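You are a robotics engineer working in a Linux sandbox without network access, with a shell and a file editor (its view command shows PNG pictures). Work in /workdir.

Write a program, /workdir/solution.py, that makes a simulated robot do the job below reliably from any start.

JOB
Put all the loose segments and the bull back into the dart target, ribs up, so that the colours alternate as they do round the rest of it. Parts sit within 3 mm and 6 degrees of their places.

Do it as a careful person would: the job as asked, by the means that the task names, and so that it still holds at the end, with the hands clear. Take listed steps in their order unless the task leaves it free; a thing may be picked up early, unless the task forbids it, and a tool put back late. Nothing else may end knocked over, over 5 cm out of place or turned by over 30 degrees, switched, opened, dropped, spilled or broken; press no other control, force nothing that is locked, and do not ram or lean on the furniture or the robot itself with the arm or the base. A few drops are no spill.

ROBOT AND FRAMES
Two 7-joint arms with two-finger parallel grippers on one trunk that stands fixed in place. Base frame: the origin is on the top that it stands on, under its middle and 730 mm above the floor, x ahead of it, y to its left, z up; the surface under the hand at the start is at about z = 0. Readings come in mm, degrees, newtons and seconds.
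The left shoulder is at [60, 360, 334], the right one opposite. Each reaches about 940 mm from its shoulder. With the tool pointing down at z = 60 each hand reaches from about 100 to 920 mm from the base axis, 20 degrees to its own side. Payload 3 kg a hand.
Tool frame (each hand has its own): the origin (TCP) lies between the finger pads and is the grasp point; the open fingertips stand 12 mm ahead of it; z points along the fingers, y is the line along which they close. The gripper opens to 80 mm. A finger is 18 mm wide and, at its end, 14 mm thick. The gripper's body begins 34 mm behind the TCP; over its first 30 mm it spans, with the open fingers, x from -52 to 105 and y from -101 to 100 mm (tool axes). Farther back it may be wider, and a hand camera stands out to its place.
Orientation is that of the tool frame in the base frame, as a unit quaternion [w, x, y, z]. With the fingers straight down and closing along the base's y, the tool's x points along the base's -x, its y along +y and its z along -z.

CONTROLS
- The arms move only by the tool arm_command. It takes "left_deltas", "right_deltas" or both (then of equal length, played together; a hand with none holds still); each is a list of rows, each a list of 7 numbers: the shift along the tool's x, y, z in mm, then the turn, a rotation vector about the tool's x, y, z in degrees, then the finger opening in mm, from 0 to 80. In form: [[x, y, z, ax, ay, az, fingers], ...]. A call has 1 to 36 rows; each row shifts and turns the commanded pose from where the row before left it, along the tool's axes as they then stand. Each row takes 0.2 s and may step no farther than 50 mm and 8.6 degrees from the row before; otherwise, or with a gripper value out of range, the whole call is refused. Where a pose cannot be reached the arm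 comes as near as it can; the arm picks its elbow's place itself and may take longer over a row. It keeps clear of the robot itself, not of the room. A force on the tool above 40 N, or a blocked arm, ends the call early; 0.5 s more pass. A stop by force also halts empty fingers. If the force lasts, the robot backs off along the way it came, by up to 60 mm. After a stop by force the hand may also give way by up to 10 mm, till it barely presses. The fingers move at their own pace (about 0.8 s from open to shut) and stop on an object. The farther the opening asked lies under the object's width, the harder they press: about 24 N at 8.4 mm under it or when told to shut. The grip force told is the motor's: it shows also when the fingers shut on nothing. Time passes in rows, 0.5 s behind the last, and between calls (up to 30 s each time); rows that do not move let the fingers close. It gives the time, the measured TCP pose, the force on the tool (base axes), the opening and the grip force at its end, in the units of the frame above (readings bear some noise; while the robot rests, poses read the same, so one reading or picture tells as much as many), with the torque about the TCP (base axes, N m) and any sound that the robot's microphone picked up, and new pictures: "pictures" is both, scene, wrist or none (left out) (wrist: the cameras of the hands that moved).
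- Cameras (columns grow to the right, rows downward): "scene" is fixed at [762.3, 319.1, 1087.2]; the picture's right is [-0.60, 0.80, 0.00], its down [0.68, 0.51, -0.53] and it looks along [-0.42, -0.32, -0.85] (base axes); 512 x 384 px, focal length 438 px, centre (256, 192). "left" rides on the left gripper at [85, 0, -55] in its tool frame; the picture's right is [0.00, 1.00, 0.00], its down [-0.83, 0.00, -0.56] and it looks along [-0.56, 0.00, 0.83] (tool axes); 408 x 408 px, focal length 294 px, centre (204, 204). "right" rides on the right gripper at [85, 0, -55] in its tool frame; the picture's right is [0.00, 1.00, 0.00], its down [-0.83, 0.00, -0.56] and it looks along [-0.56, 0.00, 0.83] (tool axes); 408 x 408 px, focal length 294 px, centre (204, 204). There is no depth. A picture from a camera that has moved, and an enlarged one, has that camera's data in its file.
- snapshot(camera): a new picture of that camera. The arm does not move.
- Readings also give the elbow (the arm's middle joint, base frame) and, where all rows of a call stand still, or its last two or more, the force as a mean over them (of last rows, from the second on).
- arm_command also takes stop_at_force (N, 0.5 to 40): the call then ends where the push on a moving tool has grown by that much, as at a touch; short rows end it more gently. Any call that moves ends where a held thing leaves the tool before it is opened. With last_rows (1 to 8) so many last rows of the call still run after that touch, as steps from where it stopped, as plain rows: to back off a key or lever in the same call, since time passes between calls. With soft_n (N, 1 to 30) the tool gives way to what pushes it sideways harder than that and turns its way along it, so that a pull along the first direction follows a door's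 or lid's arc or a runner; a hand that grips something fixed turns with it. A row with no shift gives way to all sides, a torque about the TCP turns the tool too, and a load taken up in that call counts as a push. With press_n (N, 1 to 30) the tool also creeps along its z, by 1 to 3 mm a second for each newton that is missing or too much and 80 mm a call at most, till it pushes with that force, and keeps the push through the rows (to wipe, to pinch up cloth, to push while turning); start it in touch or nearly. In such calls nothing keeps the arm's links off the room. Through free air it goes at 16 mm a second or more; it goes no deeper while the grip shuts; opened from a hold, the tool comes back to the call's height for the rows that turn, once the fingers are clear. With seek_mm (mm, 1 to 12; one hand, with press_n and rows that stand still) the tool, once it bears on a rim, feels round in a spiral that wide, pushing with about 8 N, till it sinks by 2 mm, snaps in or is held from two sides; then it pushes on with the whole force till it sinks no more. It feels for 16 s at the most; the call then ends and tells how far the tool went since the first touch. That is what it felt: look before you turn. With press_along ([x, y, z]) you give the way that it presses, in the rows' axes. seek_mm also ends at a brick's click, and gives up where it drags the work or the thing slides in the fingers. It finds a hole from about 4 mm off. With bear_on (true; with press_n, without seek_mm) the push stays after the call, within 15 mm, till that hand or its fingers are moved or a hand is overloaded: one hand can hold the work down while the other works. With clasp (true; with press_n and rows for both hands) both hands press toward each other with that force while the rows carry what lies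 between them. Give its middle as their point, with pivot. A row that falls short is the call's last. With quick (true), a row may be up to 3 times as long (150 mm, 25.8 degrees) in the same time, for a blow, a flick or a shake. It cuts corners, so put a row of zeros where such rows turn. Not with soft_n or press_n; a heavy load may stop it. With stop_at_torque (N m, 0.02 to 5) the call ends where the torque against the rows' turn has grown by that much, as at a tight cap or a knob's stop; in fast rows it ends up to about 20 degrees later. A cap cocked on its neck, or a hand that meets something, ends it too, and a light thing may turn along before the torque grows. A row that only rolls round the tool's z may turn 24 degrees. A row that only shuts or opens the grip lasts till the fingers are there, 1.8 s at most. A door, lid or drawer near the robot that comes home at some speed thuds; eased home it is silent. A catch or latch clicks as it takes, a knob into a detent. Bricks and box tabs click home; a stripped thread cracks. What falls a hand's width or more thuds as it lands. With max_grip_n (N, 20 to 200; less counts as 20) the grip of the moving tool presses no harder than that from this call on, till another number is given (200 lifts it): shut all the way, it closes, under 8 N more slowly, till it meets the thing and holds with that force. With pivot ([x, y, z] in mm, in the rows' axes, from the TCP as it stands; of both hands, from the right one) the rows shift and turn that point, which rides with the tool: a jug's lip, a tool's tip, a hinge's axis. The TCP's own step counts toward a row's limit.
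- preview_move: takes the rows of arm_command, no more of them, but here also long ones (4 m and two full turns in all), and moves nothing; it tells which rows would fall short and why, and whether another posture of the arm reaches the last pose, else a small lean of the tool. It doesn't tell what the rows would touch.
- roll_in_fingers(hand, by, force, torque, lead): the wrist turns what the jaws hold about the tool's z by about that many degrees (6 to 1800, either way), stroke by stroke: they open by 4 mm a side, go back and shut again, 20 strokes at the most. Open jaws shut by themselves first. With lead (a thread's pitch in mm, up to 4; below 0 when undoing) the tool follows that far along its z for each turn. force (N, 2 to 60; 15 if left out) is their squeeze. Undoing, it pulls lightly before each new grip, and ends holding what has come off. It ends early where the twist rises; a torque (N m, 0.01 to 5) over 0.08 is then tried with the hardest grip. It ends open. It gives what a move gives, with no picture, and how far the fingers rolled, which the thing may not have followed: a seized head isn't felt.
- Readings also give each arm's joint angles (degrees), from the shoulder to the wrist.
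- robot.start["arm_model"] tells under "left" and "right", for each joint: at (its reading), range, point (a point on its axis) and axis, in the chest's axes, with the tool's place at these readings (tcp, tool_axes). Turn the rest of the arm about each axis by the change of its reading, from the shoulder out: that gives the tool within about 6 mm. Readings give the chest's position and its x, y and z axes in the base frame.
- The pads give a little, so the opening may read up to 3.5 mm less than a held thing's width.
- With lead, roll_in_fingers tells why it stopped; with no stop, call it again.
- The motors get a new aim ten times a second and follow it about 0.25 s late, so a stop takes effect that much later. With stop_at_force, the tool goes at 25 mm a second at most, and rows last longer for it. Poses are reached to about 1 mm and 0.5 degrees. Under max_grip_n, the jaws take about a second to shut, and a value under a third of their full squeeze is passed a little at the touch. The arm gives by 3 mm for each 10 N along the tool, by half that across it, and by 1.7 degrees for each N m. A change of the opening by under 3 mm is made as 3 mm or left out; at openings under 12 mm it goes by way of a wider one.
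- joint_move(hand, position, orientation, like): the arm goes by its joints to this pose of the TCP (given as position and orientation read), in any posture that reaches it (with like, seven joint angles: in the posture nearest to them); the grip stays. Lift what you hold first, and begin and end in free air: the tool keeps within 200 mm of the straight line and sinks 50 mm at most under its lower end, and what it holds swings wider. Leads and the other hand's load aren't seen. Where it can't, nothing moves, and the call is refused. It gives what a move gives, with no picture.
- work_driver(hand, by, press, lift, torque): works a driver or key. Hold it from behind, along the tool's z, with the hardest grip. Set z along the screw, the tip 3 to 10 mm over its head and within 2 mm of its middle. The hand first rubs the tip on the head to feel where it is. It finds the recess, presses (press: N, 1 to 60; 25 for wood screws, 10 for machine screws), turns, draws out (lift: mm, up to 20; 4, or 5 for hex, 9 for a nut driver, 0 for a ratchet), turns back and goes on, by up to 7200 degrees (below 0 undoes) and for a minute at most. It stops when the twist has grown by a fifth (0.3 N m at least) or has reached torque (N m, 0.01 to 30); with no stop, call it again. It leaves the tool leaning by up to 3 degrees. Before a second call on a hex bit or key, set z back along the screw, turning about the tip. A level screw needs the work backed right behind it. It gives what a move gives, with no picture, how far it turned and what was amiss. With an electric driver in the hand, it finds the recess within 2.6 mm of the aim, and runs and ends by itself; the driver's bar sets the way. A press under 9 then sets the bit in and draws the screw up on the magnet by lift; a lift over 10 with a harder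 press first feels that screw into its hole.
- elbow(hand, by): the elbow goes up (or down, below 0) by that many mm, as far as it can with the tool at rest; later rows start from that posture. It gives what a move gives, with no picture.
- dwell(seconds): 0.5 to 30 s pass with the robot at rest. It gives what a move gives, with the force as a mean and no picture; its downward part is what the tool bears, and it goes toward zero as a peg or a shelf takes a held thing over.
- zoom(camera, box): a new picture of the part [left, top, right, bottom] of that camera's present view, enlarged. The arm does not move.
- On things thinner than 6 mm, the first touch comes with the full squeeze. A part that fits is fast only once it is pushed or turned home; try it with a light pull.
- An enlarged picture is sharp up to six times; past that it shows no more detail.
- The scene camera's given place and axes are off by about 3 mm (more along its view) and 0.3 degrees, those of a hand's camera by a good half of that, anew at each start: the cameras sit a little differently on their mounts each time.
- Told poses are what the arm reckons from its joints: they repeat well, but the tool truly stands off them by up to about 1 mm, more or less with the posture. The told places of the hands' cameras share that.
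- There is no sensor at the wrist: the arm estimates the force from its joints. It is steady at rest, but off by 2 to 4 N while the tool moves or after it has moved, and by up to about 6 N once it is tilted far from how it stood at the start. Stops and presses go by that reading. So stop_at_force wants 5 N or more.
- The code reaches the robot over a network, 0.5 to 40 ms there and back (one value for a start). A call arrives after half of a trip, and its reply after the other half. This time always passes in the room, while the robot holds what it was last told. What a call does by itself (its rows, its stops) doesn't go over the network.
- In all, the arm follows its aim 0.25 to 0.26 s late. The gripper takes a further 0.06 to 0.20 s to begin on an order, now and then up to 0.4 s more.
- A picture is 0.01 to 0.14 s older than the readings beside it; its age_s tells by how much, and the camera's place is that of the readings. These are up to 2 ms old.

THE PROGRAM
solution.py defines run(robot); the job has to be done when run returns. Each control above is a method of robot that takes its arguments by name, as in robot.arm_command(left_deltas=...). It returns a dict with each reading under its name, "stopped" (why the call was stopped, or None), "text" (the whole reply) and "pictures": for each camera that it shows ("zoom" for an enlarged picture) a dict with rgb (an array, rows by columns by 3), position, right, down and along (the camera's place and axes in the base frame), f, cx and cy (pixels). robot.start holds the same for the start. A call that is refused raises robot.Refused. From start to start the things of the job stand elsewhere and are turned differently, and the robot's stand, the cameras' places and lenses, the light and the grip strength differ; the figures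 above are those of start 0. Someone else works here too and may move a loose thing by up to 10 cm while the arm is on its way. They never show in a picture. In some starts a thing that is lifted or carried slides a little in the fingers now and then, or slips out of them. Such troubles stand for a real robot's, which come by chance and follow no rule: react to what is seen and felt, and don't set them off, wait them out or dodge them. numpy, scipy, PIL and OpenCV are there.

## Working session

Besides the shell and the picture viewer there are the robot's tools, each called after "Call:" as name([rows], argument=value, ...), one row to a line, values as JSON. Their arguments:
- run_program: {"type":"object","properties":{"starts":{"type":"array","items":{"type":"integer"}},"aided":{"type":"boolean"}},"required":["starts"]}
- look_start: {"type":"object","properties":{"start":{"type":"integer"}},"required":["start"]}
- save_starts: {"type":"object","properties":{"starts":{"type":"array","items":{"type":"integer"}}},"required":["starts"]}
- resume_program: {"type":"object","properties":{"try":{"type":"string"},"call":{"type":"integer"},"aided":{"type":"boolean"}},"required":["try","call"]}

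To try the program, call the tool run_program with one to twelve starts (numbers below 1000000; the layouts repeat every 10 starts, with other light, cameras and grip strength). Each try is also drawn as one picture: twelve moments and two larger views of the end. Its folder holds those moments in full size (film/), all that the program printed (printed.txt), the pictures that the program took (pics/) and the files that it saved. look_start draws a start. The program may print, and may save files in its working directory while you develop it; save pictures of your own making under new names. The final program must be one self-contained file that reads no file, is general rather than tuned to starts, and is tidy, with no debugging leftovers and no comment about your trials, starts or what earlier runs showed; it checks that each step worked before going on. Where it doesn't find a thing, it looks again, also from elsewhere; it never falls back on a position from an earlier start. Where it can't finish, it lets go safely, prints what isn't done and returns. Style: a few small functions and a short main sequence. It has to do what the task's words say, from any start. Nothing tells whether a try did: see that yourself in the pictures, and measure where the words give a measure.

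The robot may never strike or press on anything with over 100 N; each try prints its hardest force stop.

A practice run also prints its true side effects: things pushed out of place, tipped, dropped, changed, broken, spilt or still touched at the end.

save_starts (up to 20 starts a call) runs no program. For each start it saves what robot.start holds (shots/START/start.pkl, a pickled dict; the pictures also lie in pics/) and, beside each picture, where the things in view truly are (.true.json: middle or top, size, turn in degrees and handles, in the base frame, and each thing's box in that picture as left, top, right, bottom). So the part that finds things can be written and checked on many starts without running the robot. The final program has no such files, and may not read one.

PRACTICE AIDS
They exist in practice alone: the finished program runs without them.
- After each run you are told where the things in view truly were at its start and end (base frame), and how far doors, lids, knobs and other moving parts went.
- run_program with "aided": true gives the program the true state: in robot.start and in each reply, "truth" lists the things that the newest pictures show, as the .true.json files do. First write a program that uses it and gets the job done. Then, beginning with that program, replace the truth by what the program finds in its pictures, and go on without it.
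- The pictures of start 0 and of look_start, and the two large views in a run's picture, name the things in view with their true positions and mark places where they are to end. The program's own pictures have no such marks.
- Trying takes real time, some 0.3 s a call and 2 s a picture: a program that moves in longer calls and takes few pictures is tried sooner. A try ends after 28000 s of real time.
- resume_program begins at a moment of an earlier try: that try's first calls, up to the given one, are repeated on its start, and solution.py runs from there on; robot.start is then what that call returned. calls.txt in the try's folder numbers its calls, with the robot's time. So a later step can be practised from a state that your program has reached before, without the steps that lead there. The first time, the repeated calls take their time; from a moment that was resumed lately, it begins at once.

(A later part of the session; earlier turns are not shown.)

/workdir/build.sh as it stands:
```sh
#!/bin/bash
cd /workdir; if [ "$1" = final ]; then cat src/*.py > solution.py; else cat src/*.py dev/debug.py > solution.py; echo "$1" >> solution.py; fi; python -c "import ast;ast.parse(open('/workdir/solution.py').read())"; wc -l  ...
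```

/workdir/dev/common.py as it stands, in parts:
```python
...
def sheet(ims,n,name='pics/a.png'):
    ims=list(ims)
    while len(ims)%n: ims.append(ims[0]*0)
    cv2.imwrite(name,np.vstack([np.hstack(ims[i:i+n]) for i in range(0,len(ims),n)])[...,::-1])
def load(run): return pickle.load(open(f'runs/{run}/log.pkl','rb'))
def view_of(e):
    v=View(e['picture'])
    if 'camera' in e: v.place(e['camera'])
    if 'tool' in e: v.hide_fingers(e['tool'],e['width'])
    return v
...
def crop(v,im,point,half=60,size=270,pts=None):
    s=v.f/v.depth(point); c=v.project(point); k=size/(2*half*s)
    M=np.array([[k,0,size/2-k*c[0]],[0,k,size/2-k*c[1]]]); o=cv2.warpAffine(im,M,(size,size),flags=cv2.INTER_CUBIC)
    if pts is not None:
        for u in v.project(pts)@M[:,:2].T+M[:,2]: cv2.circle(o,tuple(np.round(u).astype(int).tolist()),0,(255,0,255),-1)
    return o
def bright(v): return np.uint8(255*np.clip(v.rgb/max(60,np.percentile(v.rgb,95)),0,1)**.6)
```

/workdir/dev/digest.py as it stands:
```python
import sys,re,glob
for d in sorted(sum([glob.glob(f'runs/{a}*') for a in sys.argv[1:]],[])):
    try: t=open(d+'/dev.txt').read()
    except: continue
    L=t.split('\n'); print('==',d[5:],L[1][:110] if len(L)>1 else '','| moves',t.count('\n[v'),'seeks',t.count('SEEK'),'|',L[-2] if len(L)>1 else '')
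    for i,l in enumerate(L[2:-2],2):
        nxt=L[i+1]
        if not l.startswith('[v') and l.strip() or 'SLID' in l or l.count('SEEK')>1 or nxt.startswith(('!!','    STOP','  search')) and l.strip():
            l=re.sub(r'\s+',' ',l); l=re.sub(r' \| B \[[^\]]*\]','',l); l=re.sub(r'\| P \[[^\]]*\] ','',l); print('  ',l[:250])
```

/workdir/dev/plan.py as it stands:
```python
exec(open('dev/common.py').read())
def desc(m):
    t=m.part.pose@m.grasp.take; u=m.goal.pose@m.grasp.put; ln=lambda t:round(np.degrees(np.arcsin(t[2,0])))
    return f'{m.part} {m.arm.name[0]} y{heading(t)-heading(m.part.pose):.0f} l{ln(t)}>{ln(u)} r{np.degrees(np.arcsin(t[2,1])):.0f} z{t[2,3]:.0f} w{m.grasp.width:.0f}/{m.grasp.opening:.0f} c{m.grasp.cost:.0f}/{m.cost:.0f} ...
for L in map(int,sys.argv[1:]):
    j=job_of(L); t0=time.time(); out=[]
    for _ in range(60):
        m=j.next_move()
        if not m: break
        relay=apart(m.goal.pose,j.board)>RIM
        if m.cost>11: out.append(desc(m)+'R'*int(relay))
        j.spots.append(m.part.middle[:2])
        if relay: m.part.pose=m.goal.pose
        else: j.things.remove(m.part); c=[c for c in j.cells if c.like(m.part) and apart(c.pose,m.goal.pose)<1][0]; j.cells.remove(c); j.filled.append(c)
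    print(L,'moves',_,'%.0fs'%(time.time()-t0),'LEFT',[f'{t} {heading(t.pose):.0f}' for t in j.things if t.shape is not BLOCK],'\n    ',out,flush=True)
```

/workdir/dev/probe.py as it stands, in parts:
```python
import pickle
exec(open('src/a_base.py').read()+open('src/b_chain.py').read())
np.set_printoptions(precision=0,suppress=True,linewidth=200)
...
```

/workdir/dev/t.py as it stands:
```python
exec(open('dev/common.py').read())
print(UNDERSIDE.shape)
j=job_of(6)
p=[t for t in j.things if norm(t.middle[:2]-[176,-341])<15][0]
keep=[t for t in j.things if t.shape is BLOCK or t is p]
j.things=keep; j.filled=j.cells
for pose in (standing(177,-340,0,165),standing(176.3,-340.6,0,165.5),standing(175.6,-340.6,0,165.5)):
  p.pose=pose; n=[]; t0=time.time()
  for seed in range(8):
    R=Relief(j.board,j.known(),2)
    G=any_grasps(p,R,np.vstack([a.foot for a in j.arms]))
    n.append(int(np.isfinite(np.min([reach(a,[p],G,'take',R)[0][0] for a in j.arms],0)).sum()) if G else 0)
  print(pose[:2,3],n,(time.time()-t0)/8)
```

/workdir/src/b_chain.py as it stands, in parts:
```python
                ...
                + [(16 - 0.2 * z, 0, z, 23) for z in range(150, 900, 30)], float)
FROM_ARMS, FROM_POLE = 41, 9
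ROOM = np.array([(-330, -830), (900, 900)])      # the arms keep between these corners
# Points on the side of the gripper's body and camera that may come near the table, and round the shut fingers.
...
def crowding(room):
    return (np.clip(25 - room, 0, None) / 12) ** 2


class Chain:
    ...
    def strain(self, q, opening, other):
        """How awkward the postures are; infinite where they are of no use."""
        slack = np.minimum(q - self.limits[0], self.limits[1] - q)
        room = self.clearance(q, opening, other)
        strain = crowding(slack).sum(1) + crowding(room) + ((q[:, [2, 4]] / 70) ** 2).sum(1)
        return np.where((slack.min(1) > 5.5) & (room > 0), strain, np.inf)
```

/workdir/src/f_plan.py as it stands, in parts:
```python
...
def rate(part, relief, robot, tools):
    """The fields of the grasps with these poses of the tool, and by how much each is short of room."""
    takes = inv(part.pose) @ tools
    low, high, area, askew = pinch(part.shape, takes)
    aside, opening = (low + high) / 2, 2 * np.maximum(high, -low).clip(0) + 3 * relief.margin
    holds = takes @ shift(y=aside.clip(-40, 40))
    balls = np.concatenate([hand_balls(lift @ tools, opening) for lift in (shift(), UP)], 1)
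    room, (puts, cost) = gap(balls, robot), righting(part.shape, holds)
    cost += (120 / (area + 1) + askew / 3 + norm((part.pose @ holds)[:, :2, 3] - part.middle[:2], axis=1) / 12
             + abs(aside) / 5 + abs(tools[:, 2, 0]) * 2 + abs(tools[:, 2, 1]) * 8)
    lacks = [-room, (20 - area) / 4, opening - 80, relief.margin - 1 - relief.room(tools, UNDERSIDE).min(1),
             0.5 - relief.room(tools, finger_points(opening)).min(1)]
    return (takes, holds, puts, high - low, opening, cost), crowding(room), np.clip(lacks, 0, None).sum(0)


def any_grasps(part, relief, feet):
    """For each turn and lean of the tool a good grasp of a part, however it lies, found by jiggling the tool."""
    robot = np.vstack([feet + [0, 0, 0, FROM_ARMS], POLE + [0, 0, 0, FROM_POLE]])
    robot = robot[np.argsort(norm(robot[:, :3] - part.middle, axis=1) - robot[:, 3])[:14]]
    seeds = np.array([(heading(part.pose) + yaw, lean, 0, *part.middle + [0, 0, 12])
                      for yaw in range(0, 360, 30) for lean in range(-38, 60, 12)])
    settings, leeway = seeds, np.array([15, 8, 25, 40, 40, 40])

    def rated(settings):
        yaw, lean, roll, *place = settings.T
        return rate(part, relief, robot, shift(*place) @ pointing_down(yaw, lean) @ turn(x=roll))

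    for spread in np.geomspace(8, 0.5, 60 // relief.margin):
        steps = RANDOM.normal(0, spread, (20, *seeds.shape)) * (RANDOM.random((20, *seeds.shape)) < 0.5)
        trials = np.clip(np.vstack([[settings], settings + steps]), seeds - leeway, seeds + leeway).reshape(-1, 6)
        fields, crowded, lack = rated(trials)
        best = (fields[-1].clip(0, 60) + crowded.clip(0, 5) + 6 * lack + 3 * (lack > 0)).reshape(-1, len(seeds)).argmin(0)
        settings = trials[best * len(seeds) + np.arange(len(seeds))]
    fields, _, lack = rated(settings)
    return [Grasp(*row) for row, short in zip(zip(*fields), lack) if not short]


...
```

```bash
cd /workdir; python - <<'E'
def sub(f,a,b):
    s=open(f).read(); assert s.count(a)==1,(f,a,s.count(a)); open(f,'w').write(s.replace(a,b))
sub('src/b_chain.py','''    return (np.clip(25 - room, 0, None) / 12) ** 2
''','''    return (np.clip(25 - room, 0, None) / 12) ** 2 + 3 * np.clip(-room, 0, None)
''')
sub('src/b_chain.py','(room > 0), strain','(room > -RESERVE), strain')
sub('src/b_chain.py','FROM_ARMS, FROM_POLE = 41, 9\n','FROM_ARMS, FROM_POLE, RESERVE = 41, 9, 2           # the robot keeps about so far from itself, less a reserve\n')
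sub('src/f_plan.py','lacks = [-room,','lacks = [-room - RESERVE,')
sub('src/f_plan.py','crowded.clip(0, 5)','crowded.clip(0, 11)')
E
export OMP_NUM_THREADS=1 OPENBLAS_NUM_THREADS=1; python dev/plan.py 6 & python dev/t.py; wait
```

```text
6 moves 22 64s LEFT [] 
     ['red short ring segment at 176, -341 l y-187 l-29>-26 r5 z29 w20/40 c13/27R']
(256, 3)
[ 177. -340.] [3, 5, 5, 5, 6, 5, 1, 3] 6.862701773643494
[ 176.3 -340.6] [4, 3, 2, 2, 2, 2, 3, 3] 6.791972815990448
[ 175.6 -340.6] [3, 0, 4, 1, 5, 0, 4, 1] 5.89901340007782
```

```bash
cd /workdir; ./build.sh "CAP=2400"
```

```text
1470 solution.py
```

Call:
run_program(starts=[30,31,32,33,34,35,46,37,38,39])

```text
start 30: the program ran to its end; ended at 839 s after 546 calls; force stops 2, the hardest at 40 N; side effects: none; picture: runs/026_start30/film.png
truly, at the start (base frame, mm): narrow segment middle [393.0, 293.0, 13.0], turned -33.0 degrees; short ring segment middle [527.0, -621.0, 13.0], turned 63.0 degrees; wide segment middle [138.0, 152.0, 13.0], turned 94.0 degrees; long ring segment middle [309.0, 91.0, 13.0], turned 7.0 degrees; narrow segment middle [373.0, -590.0, 13.0], turned 116.0 degrees; short ring segment middle [146.0, -476.0, 13.0], turned 172.0 degrees; wide segment middle [515.0, -446.0, 13.0], turned -132.0 degrees; long ring segment middle [239.0, -439.0, 13.0], turned -22.0 degrees; narrow segment middle [531.0, 67.0, 13.0], turned 116.0 degrees; short ring segment middle [433.0, 195.0, 13.0], turned -78.0 degrees; wide segment middle [320.0, -684.0, 13.0], turned -115.0 degrees; long ring segment middle [405.0, -503.0, 13.0], turned 34.0 degrees; narrow segment middle [232.0, 299.0, 13.0], turned -44.0 degrees; short ring segment middle [240.0, 117.0, 13.0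], turned 70.0 degrees; wide segment middle [191.0, -670.0, 13.0], turned -159.0 degrees; long ring segment middle [516.0, 135.0, 13.0], turned -174.0 degrees
truly, at the end (base frame, mm): narrow segment middle [342.0, -161.0, 21.0], turned 63.0 degrees; short ring segment middle [298.0, -138.0, 21.0], turned 64.0 degrees; wide segment middle [251.0, -214.0, 21.0], turned 99.0 degrees; long ring segment middle [214.0, -220.0, 21.0], turned 99.0 degrees; narrow segment middle [336.0, -180.0, 21.0], turned 81.0 degrees; short ring segment middle [298.0, -242.0, 21.0], turned 118.0 degrees; wide segment middle [251.0, -166.0, 21.0], turned 81.0 degrees; long ring segment middle [234.0, -275.0, 21.0], turned 117.0 degrees; narrow segment middle [336.0, -200.0, 21.0], turned 99.0 degrees; short ring segment middle [287.0, -208.0, 21.0], turned 99.0 degrees; wide segment middle [266.0, -122.0, 21.0], turned 63.0 degrees; long ring segment middle [234.0, -105.0, 21.0], turned 63.0 degrees; narrow segment middle [342.0, -219.0, 21.0], turned 117.0 degrees; short ring segment middle [287.0, -172.0, 21.0], turned 81.0 degrees; wide segment middle [266.0, -259.0, 21.0], turned 117.0 degrees; long ring segment middle [215.0, -161.0, 21.0], turned 81.0 degrees

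start 31: the program ran to its end; ended at 1010 s after 621 calls; force stops 0; side effects: none; picture: runs/026_start31/film.png
truly, at the start (base frame, mm): narrow segment middle [339.0, 291.0, 13.0], turned -95.0 degrees; short ring segment middle [496.0, -574.0, 13.0], turned -92.0 degrees; wide segment middle [22.0, 111.0, 13.0], turned -169.0 degrees; long ring segment middle [288.0, 127.0, 13.0], turned -20.0 degrees; narrow segment middle [278.0, -505.0, 13.0], turned 83.0 degrees; short ring segment middle [257.0, -449.0, 13.0], turned 178.0 degrees; wide segment middle [433.0, -430.0, 13.0], turned -103.0 degrees; long ring segment middle [94.0, -483.0, 13.0], turned -32.0 degrees; narrow segment middle [375.0, 144.0, 13.0], turned -85.0 degrees; short ring segment middle [202.0, 250.0, 13.0], turned -101.0 degrees; wide segment middle [318.0, -578.0, 13.0], turned -70.0 degrees; long ring segment middle [329.0, -434.0, 13.0], turned -54.0 degrees; narrow segment middle [57.0, 197.0, 13.0], turned -69.0 degrees; short ring segment middle [172.0, 184.0, 13.0], turned 46.0 degrees; wide segment middle [113.0, -563.0, 13.0], turned 76.0 degrees; long ring segment middle [465.0, 200.0, 13.0], turned -38.0 degrees
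truly, at the end (base frame, mm): narrow segment middle [293.0, -111.0, 21.0], turned 63.0 degrees; short ring segment middle [248.0, -88.0, 21.0], turned 63.0 degrees; wide segment middle [201.0, -164.0, 21.0], turned 99.0 degrees; long ring segment middle [184.0, -55.0, 21.0], turned 63.0 degrees; narrow segment middle [292.0, -170.0, 21.0], turned 117.0 degrees; short ring segment middle [237.0, -122.0, 21.0], turned 79.0 degrees; wide segment middle [201.0, -116.0, 21.0], turned 81.0 degrees; long ring segment middle [183.0, -225.0, 21.0], turned 117.0 degrees; narrow segment middle [287.0, -150.0, 21.0], turned 99.0 degrees; short ring segment middle [237.0, -158.0, 21.0], turned 99.0 degrees; wide segment middle [215.0, -72.0, 21.0], turned 63.0 degrees; long ring segment middle [166.0, -169.0, 21.0], turned 100.0 degrees; narrow segment middle [286.0, -129.0, 21.0], turned 81.0 degrees; short ring segment middle [248.0, -191.0, 21.0], turned 118.0 degrees; wide segment middle [216.0, -208.0, 21.0], turned 117.0 degrees; long ring segment middle [166.0, -110.0, 21.0], turned 81.0 degrees

start 32: the program ran to its end; ended at 992 s after 617 calls; force stops 0; side effects: none; picture: runs/026_start32/film.png
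truly, at the start (base frame, mm): narrow segment middle [241.0, 186.0, 13.0], turned 95.0 degrees; short ring segment middle [469.0, -639.0, 13.0], turned -28.0 degrees; wide segment middle [114.0, 153.0, 13.0], turned -159.0 degrees; long ring segment middle [309.0, 87.0, 13.0], turned 25.0 degrees; narrow segment middle [345.0, -554.0, 13.0], turned -86.0 degrees; short ring segment middle [251.0, -440.0, 13.0], turned -34.0 degrees; wide segment middle [530.0, -461.0, 13.0], turned -154.0 degrees; long ring segment middle [223.0, -519.0, 13.0], turned -5.0 degrees; narrow segment middle [551.0, 97.0, 13.0], turned -142.0 degrees; short ring segment middle [396.0, 211.0, 13.0], turned -73.0 degrees; wide segment middle [326.0, -640.0, 13.0], turned -46.0 degrees; long ring segment middle [387.0, -471.0, 13.0], turned 24.0 degrees; narrow segment middle [219.0, 304.0, 13.0], turned -68.0 degrees; short ring segment middle [107.0, 40.0, 13.0], turned 178.0 degrees; wide segment middle [186.0, -655.0, 13.0], turned -126.0 degrees; long ring segment middle [458.0, 59.0, 13.0], turned -8.0 degrees
truly, at the end (base frame, mm): narrow segment middle [336.0, -201.0, 21.0], turned 99.0 degrees; short ring segment middle [298.0, -138.0, 21.0], turned 63.0 degrees; wide segment middle [251.0, -213.0, 21.0], turned 99.0 degrees; long ring segment middle [214.0, -220.0, 21.0], turned 99.0 degrees; narrow segment middle [336.0, -180.0, 21.0], turned 81.0 degrees; short ring segment middle [287.0, -172.0, 21.0], turned 81.0 degrees; wide segment middle [251.0, -166.0, 21.0], turned 81.0 degrees; long ring segment middle [234.0, -275.0, 21.0], turned 117.0 degrees; narrow segment middle [342.0, -160.0, 21.0], turned 63.0 degrees; short ring segment middle [287.0, -208.0, 21.0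], turned 100.0 degrees; wide segment middle [266.0, -122.0, 21.0], turned 63.0 degrees; long ring segment middle [234.0, -105.0, 21.0], turned 63.0 degrees; narrow segment middle [342.0, -219.0, 21.0], turned 117.0 degrees; short ring segment middle [298.0, -242.0, 21.0], turned 118.0 degrees; wide segment middle [266.0, -259.0, 21.0], turned 117.0 degrees; long ring segment middle [213.0, -161.0, 21.0], turned 81.0 degrees

start 33: the program ran to its end; ended at 929 s after 574 calls; force stops 0; side effects: none; picture: runs/026_start33/film.png
truly, at the start (base frame, mm): narrow segment middle [192.0, 190.0, 13.0], turned -82.0 degrees; short ring segment middle [452.0, -508.0, 13.0], turned -172.0 degrees; wide segment middle [74.0, 155.0, 13.0], turned -177.0 degrees; long ring segment middle [290.0, 141.0, 13.0], turned -4.0 degrees; narrow segment middle [296.0, -516.0, 13.0], turned -165.0 degrees; short ring segment middle [202.0, -412.0, 13.0], turned -90.0 degrees; wide segment middle [400.0, -446.0, 13.0], turned -78.0 degrees; long ring segment middle [204.0, -514.0, 13.0], turned -9.0 degrees; narrow segment middle [398.0, 132.0, 13.0], turned -81.0 degrees; short ring segment middle [284.0, 220.0, 13.0], turned -109.0 degrees; wide segment middle [284.0, -624.0, 13.0], turned 38.0 degrees; long ring segment middle [274.0, -394.0, 13.0], turned 46.0 degrees; narrow segment middle [261.0, 316.0, 13.0], turned -55.0 degrees; short ring segment middle [168.0, 91.0, 13.0], turned 113.0 degrees; wide segment middle [194.0, -628.0, 13.0], turned 58.0 degrees; long ring segment middle [348.0, 209.0, 13.0], turned 14.0 degrees
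truly, at the end (base frame, mm): narrow segment middle [292.0, -110.0, 21.0], turned 63.0 degrees; short ring segment middle [249.0, -88.0, 21.0], turned 63.0 degrees; wide segment middle [201.0, -164.0, 21.0], turned 99.0 degrees; long ring segment middle [183.0, -55.0, 21.0], turned 62.0 degrees; narrow segment middle [286.0, -130.0, 21.0], turned 81.0 degrees; short ring segment middle [248.0, -192.0, 21.0], turned 118.0 degrees; wide segment middle [201.0, -116.0, 21.0], turned 81.0 degrees; long ring segment middle [183.0, -225.0, 21.0], turned 116.0 degrees; narrow segment middle [286.0, -150.0, 21.0], turned 99.0 degrees; short ring segment middle [237.0, -158.0, 21.0], turned 100.0 degrees; wide segment middle [216.0, -71.0, 21.0], turned 63.0 degrees; long ring segment middle [166.0, -169.0, 21.0], turned 99.0 degrees; narrow segment middle [293.0, -169.0, 21.0], turned 117.0 degrees; short ring segment middle [237.0, -122.0, 21.0], turned 81.0 degrees; wide segment middle [216.0, -208.0, 21.0], turned 117.0 degrees; long ring segment middle [165.0, -111.0, 21.0], turned 80.0 degrees

start 34: the program ran to its end; ended at 980 s after 616 calls; force stops 0; side effects: none; picture: runs/026_start34/film.png
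truly, at the start (base frame, mm): narrow segment middle [415.0, 265.0, 13.0], turned -103.0 degrees; short ring segment middle [544.0, -658.0, 13.0], turned -40.0 degrees; wide segment middle [116.0, 31.0, 13.0], turned -45.0 degrees; long ring segment middle [338.0, 85.0, 13.0], turned -11.0 degrees; narrow segment middle [369.0, -549.0, 13.0], turned 60.0 degrees; short ring segment middle [310.0, -438.0, 13.0], turned -176.0 degrees; wide segment middle [467.0, -544.0, 13.0], turned -119.0 degrees; long ring segment middle [276.0, -570.0, 13.0], turned -18.0 degrees; narrow segment middle [434.0, 73.0, 13.0], turned -99.0 degrees; short ring segment middle [261.0, 134.0, 13.0], turned 103.0 degrees; wide segment middle [323.0, -657.0, 13.0], turned -92.0 degrees; long ring segment middle [200.0, -415.0, 13.0], turned -9.0 degrees; narrow segment middle [104.0, 218.0, 13.0], turned -90.0 degrees; short ring segment middle [189.0, -12.0, 13.0], turned 40.0 degrees; wide segment middle [82.0, -546.0, 13.0], turned -55.0 degrees; long ring segment middle [486.0, 166.0, 13.0], turned 36.0 degrees
truly, at the end (base frame, mm): narrow segment middle [343.0, -161.0, 21.0], turned 63.0 degrees; short ring segment middle [298.0, -138.0, 21.0], turned 63.0 degrees; wide segment middle [251.0, -213.0, 21.0], turned 99.0 degrees; long ring segment middle [233.0, -104.0, 21.0], turned 63.0 degrees; narrow segment middle [336.0, -180.0, 21.0], turned 81.0 degrees; short ring segment middle [287.0, -172.0, 21.0], turned 82.0 degrees; wide segment middle [251.0, -167.0, 21.0], turned 81.0 degrees; long ring segment middle [234.0, -274.0, 21.0], turned 117.0 degrees; narrow segment middle [336.0, -200.0, 21.0], turned 99.0 degrees; short ring segment middle [287.0, -208.0, 21.0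], turned 99.0 degrees; wide segment middle [266.0, -122.0, 21.0], turned 64.0 degrees; long ring segment middle [216.0, -219.0, 21.0], turned 99.0 degrees; narrow segment middle [342.0, -220.0, 21.0], turned 117.0 degrees; short ring segment middle [298.0, -242.0, 21.0], turned 117.0 degrees; wide segment middle [266.0, -258.0, 21.0], turned 117.0 degrees; long ring segment middle [213.0, -161.0, 21.0], turned 81.0 degrees

start 35: the program ran to its end; ended at 1355 s after 767 calls; force stops 0; side effects: none; picture: runs/026_start35/film.png
truly, at the start (base frame, mm): narrow segment middle [267.0, 609.0, 13.0], turned -85.0 degrees; short ring segment middle [462.0, -187.0, 13.0], turned 22.0 degrees; wide segment middle [162.0, 512.0, 13.0], turned 148.0 degrees; long ring segment middle [185.0, 388.0, 13.0], turned -5.0 degrees; narrow segment middle [340.0, -216.0, 13.0], turned -110.0 degrees; short ring segment middle [120.0, 10.0, 13.0], turned -67.0 degrees; wide segment middle [480.0, -79.0, 13.0], turned -26.0 degrees; long ring segment middle [210.0, -166.0, 13.0], turned 1.0 degrees; narrow segment middle [466.0, 478.0, 13.0], turned 178.0 degrees; short ring segment middle [282.0, 475.0, 13.0], turned -83.0 degrees; wide segment middle [180.0, -297.0, 13.0], turned -83.0 degrees; long ring segment middle [297.0, -92.0, 13.0], turned 18.0 degrees; narrow segment middle [107.0, 627.0, 13.0], turned -55.0 degrees; short ring segment middle [256.0, 404.0, 13.0], turned 105.0 degrees; wide segment middle [-22.0, -215.0, 13.0], turned -58.0 degrees; long ring segment middle [413.0, 541.0, 13.0], turned 98.0 degrees
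truly, at the end (base frame, mm): narrow segment middle [293.0, 189.0, 21.0], turned 63.0 degrees; short ring segment middle [248.0, 212.0, 21.0], turned 63.0 degrees; wide segment middle [201.0, 136.0, 21.0], turned 99.0 degrees; long ring segment middle [183.0, 245.0, 21.0], turned 65.0 degrees; narrow segment middle [293.0, 130.0, 21.0], turned 117.0 degrees; short ring segment middle [248.0, 108.0, 21.0], turned 117.0 degrees; wide segment middle [201.0, 184.0, 21.0], turned 81.0 degrees; long ring segment middle [166.0, 189.0, 21.0], turned 81.0 degrees; narrow segment middle [287.0, 150.0, 21.0], turned 99.0 degrees; short ring segment middle [237.0, 142.0, 21.0], turned 99.0 degrees; wide segment middle [216.0, 228.0, 21.0], turned 64.0 degrees; long ring segment middle [166.0, 131.0, 21.0], turned 98.0 degrees; narrow segment middle [286.0, 170.0, 21.0], turned 81.0 degrees; short ring segment middle [237.0, 178.0, 21.0], turned 81.0 degrees; wide segment middle [216.0, 91.0, 21.0], turned 117.0 degrees; long ring segment middle [182.0, 75.0, 21.0], turned 117.0 degrees
red short ring segment at 458, -186: the fingers don't hold the part
black wide segment at -19, -215: the right arm finds no clear way
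black wide segment at -20, -216: the right arm finds no clear way

start 46: the program ran to its end; ended at 1024 s after 627 calls; force stops 0; side effects: none; picture: runs/026_start46/film.png
truly, at the start (base frame, mm): narrow segment middle [414.0, 298.0, 13.0], turned -109.0 degrees; short ring segment middle [490.0, -569.0, 13.0], turned -12.0 degrees; wide segment middle [168.0, 164.0, 13.0], turned 23.0 degrees; long ring segment middle [332.0, 94.0, 13.0], turned -8.0 degrees; narrow segment middle [334.0, -545.0, 13.0], turned -45.0 degrees; wide segment middle [485.0, -480.0, 13.0], turned -67.0 degrees; long ring segment middle [230.0, -544.0, 13.0], turned 5.0 degrees; narrow segment middle [510.0, 93.0, 13.0], turned -93.0 degrees; short ring segment middle [260.0, 99.0, 13.0], turned 150.0 degrees; wide segment middle [333.0, -632.0, 13.0], turned -76.0 degrees; long ring segment middle [279.0, -464.0, 13.0], turned 3.0 degrees; narrow segment middle [204.0, 298.0, 13.0], turned -105.0 degrees; short ring segment middle [121.0, 71.0, 13.0], turned 17.0 degrees; wide segment middle [121.0, -524.0, 13.0], turned 52.0 degrees; long ring segment middle [477.0, 198.0, 13.0], turned -36.0 degrees; bull ring middle [641.0, -468.0, 13.0], turned 34.0 degrees
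truly, at the end (base frame, mm): narrow segment middle [342.0, -160.0, 21.0], turned 63.0 degrees; short ring segment middle [299.0, -138.0, 21.0], turned 63.0 degrees; wide segment middle [251.0, -213.0, 21.0], turned 99.0 degrees; long ring segment middle [234.0, -105.0, 21.0], turned 63.0 degrees; narrow segment middle [336.0, -180.0, 21.0], turned 81.0 degrees; short ring segment middle [298.0, -242.0, 21.0], turned 118.0 degrees; wide segment middle [251.0, -167.0, 21.0], turned 81.0 degrees; long ring segment middle [233.0, -275.0, 21.0], turned 117.0 degrees; narrow segment middle [336.0, -200.0, 21.0], turned 99.0 degrees; short ring segment middle [287.0, -208.0, 21.0], turned 99.0 degrees; wide segment middle [266.0, -121.0, 21.0], turned 63.0 degrees; long ring segment middle [215.0, -219.0, 21.0], turned 99.0 degrees; narrow segment middle [342.0, -220.0, 21.0], turned 117.0 degrees; short ring segment middle [287.0, -172.0, 21.0], turned 80.0 degrees; wide segment middle [266.0, -259.0, 21.0], turned 117.0 degrees; long ring segment middle [215.0, -160.0, 21.0], turned 81.0 degrees
red short ring segment at 173, -341: joint_move was refused: it found no way there; nothing moved
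red short ring segment at 176, -341: joint_move was refused: it found no way there; nothing moved

start 37: the program ran to its end; ended at 1071 s after 653 calls; force stops 0; side effects: none; picture: runs/026_start37/film.png
truly, at the start (base frame, mm): narrow segment middle [361.0, 248.0, 13.0], turned -95.0 degrees; short ring segment middle [540.0, -551.0, 13.0], turned 30.0 degrees; wide segment middle [61.0, 221.0, 13.0], turned -133.0 degrees; long ring segment middle [253.0, 53.0, 13.0], turned 29.0 degrees; narrow segment middle [327.0, -575.0, 13.0], turned 62.0 degrees; short ring segment middle [128.0, -485.0, 13.0], turned -128.0 degrees; wide segment middle [495.0, -429.0, 13.0], turned -68.0 degrees; long ring segment middle [182.0, -583.0, 13.0], turned -26.0 degrees; narrow segment middle [444.0, 83.0, 13.0], turned -104.0 degrees; short ring segment middle [248.0, 166.0, 13.0], turned -76.0 degrees; wide segment middle [289.0, -668.0, 13.0], turned -42.0 degrees; long ring segment middle [385.0, -461.0, 13.0], turned 21.0 degrees; narrow segment middle [46.0, 116.0, 13.0], turned -84.0 degrees; short ring segment middle [98.0, 43.0, 13.0], turned 63.0 degrees; wide segment middle [179.0, -670.0, 13.0], turned 128.0 degrees; long ring segment middle [473.0, 156.0, 13.0], turned -11.0 degrees
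truly, at the end (base frame, mm): narrow segment middle [287.0, -200.0, 21.0], turned 99.0 degrees; short ring segment middle [248.0, -138.0, 21.0], turned 63.0 degrees; wide segment middle [201.0, -214.0, 21.0], turned 99.0 degrees; long ring segment middle [165.0, -219.0, 21.0], turned 99.0 degrees; narrow segment middle [286.0, -180.0, 21.0], turned 81.0 degrees; short ring segment middle [248.0, -242.0, 21.0], turned 116.0 degrees; wide segment middle [201.0, -167.0, 21.0], turned 81.0 degrees; long ring segment middle [183.0, -274.0, 21.0], turned 117.0 degrees; narrow segment middle [293.0, -161.0, 21.0], turned 63.0 degrees; short ring segment middle [237.0, -208.0, 21.0], turned 99.0 degrees; wide segment middle [216.0, -121.0, 21.0], turned 63.0 degrees; long ring segment middle [184.0, -105.0, 21.0], turned 64.0 degrees; narrow segment middle [292.0, -219.0, 21.0], turned 117.0 degrees; short ring segment middle [237.0, -172.0, 21.0], turned 81.0 degrees; wide segment middle [215.0, -259.0, 21.0], turned 117.0 degrees; long ring segment middle [165.0, -161.0, 21.0], turned 81.0 degrees

start 38: the program ran to its end; ended at 1240 s after 729 calls; force stops 0; side effects: none; picture: runs/026_start38/film.png
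truly, at the start (base frame, mm): narrow segment middle [246.0, 267.0, 13.0], turned -92.0 degrees; short ring segment middle [434.0, -577.0, 13.0], turned -100.0 degrees; wide segment middle [98.0, 238.0, 13.0], turned -66.0 degrees; long ring segment middle [287.0, 207.0, 13.0], turned -23.0 degrees; narrow segment middle [308.0, -424.0, 13.0], turned 81.0 degrees; short ring segment middle [178.0, -285.0, 13.0], turned -35.0 degrees; wide segment middle [466.0, -383.0, 13.0], turned 47.0 degrees; long ring segment middle [145.0, -445.0, 13.0], turned -8.0 degrees; narrow segment middle [413.0, 203.0, 13.0], turned -144.0 degrees; short ring segment middle [414.0, 286.0, 13.0], turned -82.0 degrees; wide segment middle [366.0, -545.0, 13.0], turned 9.0 degrees; long ring segment middle [238.0, -353.0, 13.0], turned 40.0 degrees; narrow segment middle [275.0, 405.0, 13.0], turned -105.0 degrees; short ring segment middle [99.0, 56.0, 13.0], turned 79.0 degrees; wide segment middle [185.0, -542.0, 13.0], turned 140.0 degrees; long ring segment middle [499.0, 266.0, 13.0], turned -28.0 degrees
truly, at the end (base frame, mm): narrow segment middle [336.0, -100.0, 21.0], turned 99.0 degrees; short ring segment middle [298.0, -38.0, 21.0], turned 64.0 degrees; wide segment middle [252.0, -114.0, 21.0], turned 99.0 degrees; long ring segment middle [233.0, -6.0, 21.0], turned 63.0 degrees; narrow segment middle [342.0, -119.0, 21.0], turned 117.0 degrees; short ring segment middle [287.0, -72.0, 21.0], turned 81.0 degrees; wide segment middle [251.0, -66.0, 21.0], turned 81.0 degrees; long ring segment middle [216.0, -60.0, 21.0], turned 81.0 degrees; narrow segment middle [343.0, -61.0, 21.0], turned 63.0 degrees; short ring segment middle [287.0, -108.0, 21.0], turned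 98.0 degrees; wide segment middle [266.0, -22.0, 21.0], turned 63.0 degrees; long ring segment middle [213.0, -120.0, 21.0], turned 99.0 degrees; narrow segment middle [336.0, -80.0, 21.0], turned 81.0 degrees; short ring segment middle [297.0, -142.0, 21.0], turned 117.0 degrees; wide segment middle [266.0, -159.0, 21.0], turned 117.0 degrees; long ring segment middle [233.0, -175.0, 21.0], turned 117.0 degrees
black narrow segment at 323, -81: the part isn't home
red short ring segment at 422, 200: the part slipped out
red short ring segment at 422, 186: the part slipped out

start 39: the program ran to its end; ended at 939 s after 584 calls; force stops 1, the hardest at 40 N; side effects: none; picture: runs/026_start39/film.png
truly, at the start (base frame, mm): narrow segment middle [236.0, 143.0, 13.0], turned -77.0 degrees; short ring segment middle [634.0, -577.0, 13.0], turned -17.0 degrees; wide segment middle [145.0, 17.0, 13.0], turned 44.0 degrees; long ring segment middle [389.0, 93.0, 13.0], turned 20.0 degrees; narrow segment middle [379.0, -533.0, 13.0], turned 86.0 degrees; short ring segment middle [245.0, -474.0, 13.0], turned -78.0 degrees; wide segment middle [519.0, -445.0, 13.0], turned -166.0 degrees; long ring segment middle [206.0, -575.0, 13.0], turned 46.0 degrees; narrow segment middle [540.0, 45.0, 13.0], turned -33.0 degrees; short ring segment middle [332.0, 181.0, 13.0], turned -87.0 degrees; wide segment middle [287.0, -622.0, 13.0], turned -74.0 degrees; long ring segment middle [365.0, -458.0, 13.0], turned 19.0 degrees; narrow segment middle [231.0, 297.0, 13.0], turned 51.0 degrees; short ring segment middle [283.0, 52.0, 13.0], turned 87.0 degrees; wide segment middle [53.0, -600.0, 13.0], turned 130.0 degrees; long ring segment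 middle [454.0, 185.0, 13.0], turned -20.0 degrees
truly, at the end (base frame, mm): narrow segment middle [342.0, -160.0, 21.0], turned 63.0 degrees; short ring segment middle [299.0, -138.0, 21.0], turned 63.0 degrees; wide segment middle [251.0, -213.0, 21.0], turned 99.0 degrees; long ring segment middle [234.0, -105.0, 21.0], turned 63.0 degrees; narrow segment middle [336.0, -180.0, 21.0], turned 81.0 degrees; short ring segment middle [287.0, -172.0, 21.0], turned 81.0 degrees; wide segment middle [251.0, -166.0, 21.0], turned 81.0 degrees; long ring segment middle [234.0, -275.0, 21.0], turned 117.0 degrees; narrow segment middle [336.0, -200.0, 21.0], turned 99.0 degrees; short ring segment middle [287.0, -208.0, 21.0], turned 99.0 degrees; wide segment middle [266.0, -121.0, 21.0], turned 63.0 degrees; long ring segment middle [216.0, -219.0, 21.0], turned 99.0 degrees; narrow segment middle [342.0, -220.0, 21.0], turned 117.0 degrees; short ring segment middle [298.0, -242.0, 21.0], turned 116.0 degrees; wide segment middle [266.0, -259.0, 21.0], turned 117.0 degrees; long ring segment middle [214.0, -161.0, 21.0], turned 81.0 degrees
```

```bash
cd /workdir; python dev/digest.py 026
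```

```text
== 026_start30 survey 10 views 18 parts 4 blocks [] | moves 21 seeks 6 | wall 503 cpu 77 robot 839
   [v44 t466 c321] green bull ring at 570, -536 r y225 l0>0 w42/54 c0.8 -> [ 398.2 -189.7] refit [-0.1 -0.5 1.4] .79 T0.3 w40.3 0.78 T12.5 SEEK [ 3. -0.7 11.9] 0.73 T13.1
    STOP 522 call 347 stopped in row 3 (right hand): the force on the tool passed its limit at 40 N (the readings are from after the stop); the commanded pose is now the measured one [ 399.8 -189.6 36.9] 40.0
    SEEK [-1.2 0.4 -1. ]
    STOP 522 call 348 stopped in row 1 (right hand): the force on the tool passed its limit at 40 N (the readings are from after the stop); the commanded pose is now the measured one [ 399.5 -189.5 36.9] 44.1
    T6.3
== 026_start31 survey 10 views 18 parts 4 blocks [] | moves 24 seeks 8 | wall 632 cpu 112 robot 1010
   [v13 t90 c62] yellow wide segment at 317, -578 r y270 l-21>-21 w24/36 c2.1 -> [214.3 -71.2] refit [ 0.8 -1.4 0.4] .94 .32 .36 .39 T0.6 w22.9 | P SLID [-0.2 -0.4 -6.5 -0.4 0.3 0.9] 0.69 T12.5 SEEK [-0.9 -1.6 1.9] T5.6
   [v38 t457 c291] green bull ring at 206, -703 r y135 l13>13 w42/54 c1.3 -> [ 349.3 -140. ] refit [0.9 0.8 2.5] .85 T0.2 w40.1 | P SLID [-0.1 0. -5.1 0. -0.5 -0.1] 0.71 T0.6 T6.0
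   [v55 t725 c450] red bull plug at 251, 257 r y180 l13>13 w16/28 c1.2 -> [ 349.3 -140. ] refit [-0.5 1.7 1. ] .94 T0.4 w14.5 | P SLID [-0.7 1.3 -5.4 1.4 0.1 0.2] 0.67 T0.3 T6.3
== 026_start32 survey 10 views 18 parts 4 blocks ['black wide segment at 531, -463 0.34'] | moves 24 seeks 6 | wall 600 cpu 95 robot 992
   [v32 t326 c225] red long ring segment at 457, 60 l y0 l0>0 w20/32 c0.0 -> [ 215.2 -160.9] refit [ 0.6 -1. 0.9] .78 .13 .35 .20 T0.2 w19.1 | P SLID [-0.5 -0. -3.7 0.2 0.1 0.5] 0.79 T-0.0 T6.3
   [v42 t463 c315] red long ring segment at 551, 97 l y180 l0>0 w20/32 c0.4 -> [ 233.4 -275.6] refit [0. 0. 0.] .08 .02 .08 .02
    search red long ring segment at 551, 97 c 324 v 43
    locate 5 views 0.97
    inspect [507.3 183.1 22. ] True v 49 [507.2 185.8 13. ] x,z [-8.7 -4.9 0. ] [ 0. 0. 10.]
   [v52 t538 c360] green bull ring at 463, -545 r y90 l0>0 w42/54 c0.7 -> [ 400.9 -190.2] refit [0.6 0.4 2.1] .86 T0.5 w39.8 | P SLID [-0.2 0.9 -5.7 0.7 0.2 -0.1] 0.73 T0.4 T6.7
== 026_start33 survey 10 views 19 parts 4 blocks ['black narrow segment at 149, -29 0.28'] | moves 22 seeks 5 | wall 604 cpu 103 robot 929
== 026_start34 survey 10 views 18 parts 4 blocks [] | moves 24 seeks 8 | wall 617 cpu 107 robot 980
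   [v22 t211 c137] black narrow segment at 359, -544 r y90 l26>26 w24/36 c3.7 -> [ 323.9 -178.8] refit [0. 0. 0.] .04 .02 .09 .01
    search black narrow segment at 359, -544 c 144 v 23
    locate 5 views 0.95
    inspect [ 311.6 -512.9 22. ] True v 29 [ 318.2 -515.6 13. ] x,z [-8.6 5. 0. ] [ 0. 0. 10.]
== 026_start35 survey 10 views 18 parts 4 blocks [] | moves 32 seeks 9 | wall 903 cpu 243 robot 1355
   [v13 t88 c59] yellow narrow segment at 466, 468 l y270 l26>26 w24/36 c2.7 -> [273.4 146.8] refit [ 0. 0. -0.] .13 .11 .19 .12
    search yellow narrow segment at 466, 468 c 66 v 14
    locate 5 views 0.92
    inspect [538.9 409.4 22. ] True v 20 [540.7 415.8 13. ] x,z [ 1.4 -9.9 0. ] [ 0. 0. 10.]
   [v39 t404 c240] green bull ring at 254, -254 l y90 l-13>-13 w42/54 c1.3 -> [349. 158.8] refit [ 0. 0.9 -2.5] .85 T-0.8 w40.2 | P SLID [-0.2 0.8 -3.6 0.1 0.2 -0.3] 0.65 T13.0 SEEK [ 0.6 -2.3 12.9] 0.64 T13.2 SEEK [-0.9 -0.1 -0.8] T6.3
   [v51 t633 c360] red short ring segment at 460, -186 r y90 l0>0 w8/20 c0.0 -> [235.4 176.8] refit [-1.1 1.5 0.9] .87 .27 .52 .22 T-0.4
   !! red short ring segment at 458, -186: the fingers don't hold the part
    search red short ring segment at 458, -186 c 374 v 52
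    locate 5 views 0.92
    inspect [ 458.8 -187. 22. ] True v 58 [ 458.3 -186.7 13. ] x,z [4.9 8.7 0. ] [ 0. 0. 10.]
   [v58 t680 c389] red short ring segment at 459, -186 r y270 l0>0 w8/20 c0.2 -> [235.4 176.8] refit [-0.5 0.3 0.1] .83 .35 .55 .31 T0.4 w7.2 | P SLID [-0.2 -0.9 -3.2 0.1 0.2 1.6] 0.65 T11.9 SEEK [ 0.2 -2. -1.3] T7.3
   [v72 t917 c525] black wide segment at -19, -215 r y270 l42>42 w53/67 c10.5 -> [ 455.8 -186.5] RELAY
   !! black wide segment at -19, -215: the right arm finds no clear way
    search black wide segment at -19, -215 c 527 v 72
    locate 2 views 0.98
    inspect [ -18.8 -214.7 22. ] True v 75 [ -20.2 -216.6 13. ] x,z [8.4 5.4 0. ] [ 0. 0. 10.]
   [v75 t944 c538] black wide segment at -20, -216 r y252 l53>54 w41/56 c19.2 -> [ 455.8 -186.5] RELAY refit [-0.5 0.2 0.2] .98 .33 .30 .31 T-0.1 w39.2
   !! black wide segment at -20, -216: the right arm finds no clear way
    T4.0
    search black wide segment at -20, -215 c 550 v 76
    locate 2 views 0.98
    inspect [ -16.1 -215.7 22. ] True v 79 [ -17.2 -217.6 13. ] x,z [8.9 4.5 0. ] [ 0. 0. 10.]
   [v80 t1046 c589] black wide segment at 456, -187 r y0 l0>0 w8/20 c0.0 -> [214. 90.] refit [-0. 0. 0.] .26 .36 .44 .32
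    search black wide segment at 456, -187 c 597 v 81
    locate 5 views 0.93
    inspect [ 453.8 -184.3 22. ] True v 87 [ 454.5 -181.5 13. ] x,z [-5.7 -8.2 0. ] [ 0. 0. 10.]
   [v95 t1232 c695] green long ring segment at 447, -170 r y180 l-13>-13 w20/32 c2.1 -> [181.4 244.1] refit [-0.9 -1.9 0.8] .69 .15 .43 .24 T0.2 w19.2 | P SLID [ 0.6 0.2 -3.3 0.6 0.2 -1.7] 0.77 T13.6 SEEK [-2.1 1.2 -0.3] T6.6
== 026_start37 survey 10 views 18 parts 4 blocks [] | moves 27 seeks 2 | wall 688 cpu 136 robot 1071
   [v19 t176 c109] black narrow segment at 315, -571 r y90 l26>26 w24/36 c5.6 -> [ 273.6 -179.5] refit [ 0. 0. -0.] .01 .15 .01 .05
    search black narrow segment at 315, -571 c 116 v 20
    locate 5 views 0.94
    inspect [ 303.6 -630.9 22. ] True v 26 [ 310.3 -635.9 13. ] x,z [-7.4 6.8 0. ] [ 0. 0. 10.]
== 026_start38 survey 10 views 18 parts 4 blocks [] | moves 27 seeks 10 | wall 754 cpu 154 robot 1240
   [v10 t59 c38] black wide segment at 464, -384 r y90 l13>13 w24/36 c1.6 -> [248.9 -70. ] refit [-0.1 -1.1 0.8] .89 .27 .31 .33 T-0.5 w23.2 0.67 T10.4 SEEK [0.4 3.1 5. ] | P SLID [-0.3 5.6 3.3 12.4 0.3 0.5] 0.65 T0.7 T5.7
   [v27 t273 c174] black narrow segment at 285, 401 r y90 l13>13 w24/36 c2.3 -> [323. -81.2] refit [1.3 1.5 0.2] .79 .09 .27 .08 T0.7 w23.2 | P SLID [-0.1 -0.2 -4.8 -0.8 0.3 0.1] 0.77 T10.6 SEEK [-0.7 5.7 4.7] | P SLID [ 0.6 5.7 1. 6.2 0.3 -0.4] 0.74 T7
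   !! black narrow segment at 323, -81: the part isn't home
    search black narrow segment at 323, -81 c 211 v 31
    locate 5 views 0.66
    inspect [334.6 -83. 22. ] True v 37 [336. -77.3 28.2] x,z [-10. 0.8 -0.4] [0.2 6.2 7.8]
   [v37 t376 c231] black narrow segment at 324, -84 r y91 l32>-6 w24/37 c8.1 -> [413.8 203.4] RELAY T-0.1 T0.2 w23.5 T1.4
    search black narrow segment at 414, 203 c 242 v 37
    locate 5 views 0.87
    inspect [415.5 202.4 22. ] True v 43 [423.7 197.9 13. ] x,z [-8.6 5. 0. ] [ 0. 0. 10.]
   [v83 t1100 c641] red short ring segment at 424, 199 l y270 l0>0 w8/20 c0.3 -> [285. -75.4] refit [-2.4 -0.3 0.2] .84 .15 .55 .19 T0.6 w7.2 | P [-0.3 0.9 -1.6 -0. 0.1 0.6]
    STOP 1119 call 652 stopped (left hand): the held thing left the tool; the commanded pose is now the measured one [409.9 130.4 78.8] 0.0
   !! red short ring segment at 422, 200: the part slipped out
    search red short ring segment at 410, 131 c 654 v 85
    locate 5 views 0.94
    inspect [419.6 184.9 22. ] True v 91 [420.1 186.7 13. ] x,z [ 8.8 -4.7 0. ] [ 0. 0. 10.]
   [v91 t1141 c669] red short ring segment at 421, 186 r y90 l0>0 w8/20 c1.3 -> [285. -75.4] refit [0.9 0.5 1.1] .66 .23 .53 .27 T-0.6 w7.2 | P [-0.2 -2.1 -0.5 0.4 0.5 -0.4]
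    STOP 1167 call 682 stopped (right hand): the held thing left the tool; the commanded pose is now the measured one [412.9 164.8 79.4] 0.0
   !! red short ring segment at 422, 186: the part slipped out
    search red short ring segment at 413, 165 c 684 v 93
    locate 5 views 0.93
    inspect [419.7 187.5 22. ] True v 99 [420.2 188.7 13. ] x,z [ 6.7 -7.4 0. ] [ 0. 0. 10.]
   [v99 t1196 c701] red short ring segment at 421, 188 l y270 l0>0 w8/20 c0.3 -> [285. -75.4] refit [ 0.1 -0.4 -0. ] .85 .26 .54 .26 T0.7 w7.2 | P SLID [ 0. -0.1 -3.5 -0.4 0. -0.1] 0.67 T0.4 T5.7
== 026_start39 survey 10 views 18 parts 4 blocks [] | moves 24 seeks 5 | wall 552 cpu 87 robot 939
   [v17 t131 c91] yellow wide segment at 144, 17 l y270 l-21>-21 w24/36 c4.8 -> [ 250.1 -213.1] refit [-0.1 -1.1 -0.1] .81 .35 .37 .44 T1.2 w23.1 0.6 T12.7 SEEK [ 0. -6.1 6.6] | P SLID [ -0.4 -7.2 1.1 -16.9 0.8 -0.9] 0.64 T12.9
    STOP 190 call 116 stopped in row 3 (left hand): the force on the tool passed its limit at 40 N (the readings are from after the stop); the commanded pose is now the measured one [ 249.3 -211.4 41.2] 23.1
    SEEK [ 0.1 -1. 0.4] T6.6
== 026_start46 survey 10 views 18 parts 4 blocks [] | moves 25 seeks 6 | wall 685 cpu 147 robot 1024
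   [v65 t834 c529] red short ring segment at 173, -341 l y177 l-30>-30 w20/41 c26.5 -> [499.2 87.3] RELAY
   !! red short ring segment at 173, -341: joint_move was refused: it found no way there; nothing moved
    search red short ring segment at 173, -341 c 534 v 65
    locate 3 views 0.92
    inspect [ 176.6 -340.1 22. ] True v 69 [ 176.1 -340.6 13. ] x,z [-9.7 2.4 0. ] [ 0. 0. 10.]
   [v69 t872 c548] red short ring segment at 176, -341 l y165 l-30>-30 w20/27 c39.2 -> [499.2 87.3] RELAY
   !! red short ring segment at 176, -341: joint_move was refused: it found no way there; nothing moved
    search red short ring segment at 176, -341 c 556 v 69
    locate 3 views 0.93
    inspect [ 176.7 -339.9 22. ] True v 73 [ 175.9 -340.7 13. ] x,z [-9.7 2.6 0. ] [ 0. 0. 10.]
```

```bash
cd /workdir; cat > dev/finals.py <<'E'
exec(open('dev/common.py').read())
ims=[]
for d in sorted(sum([glob.glob(f'runs/{a}*') for a in sys.argv[1:]],[])):
    LOG=load(d[5:]); v=view_of(LOG[-1]); im=crop(v,bright(v),LOG[0]['board'][:3,3]+[0,0,22],235,380)
    cv2.putText(im,d[9:],(4,16),0,.55,(255,0,255),2); ims.append(im)
sheet(ims,4)
E
python dev/finals.py 026
```

```text
(no output)
```

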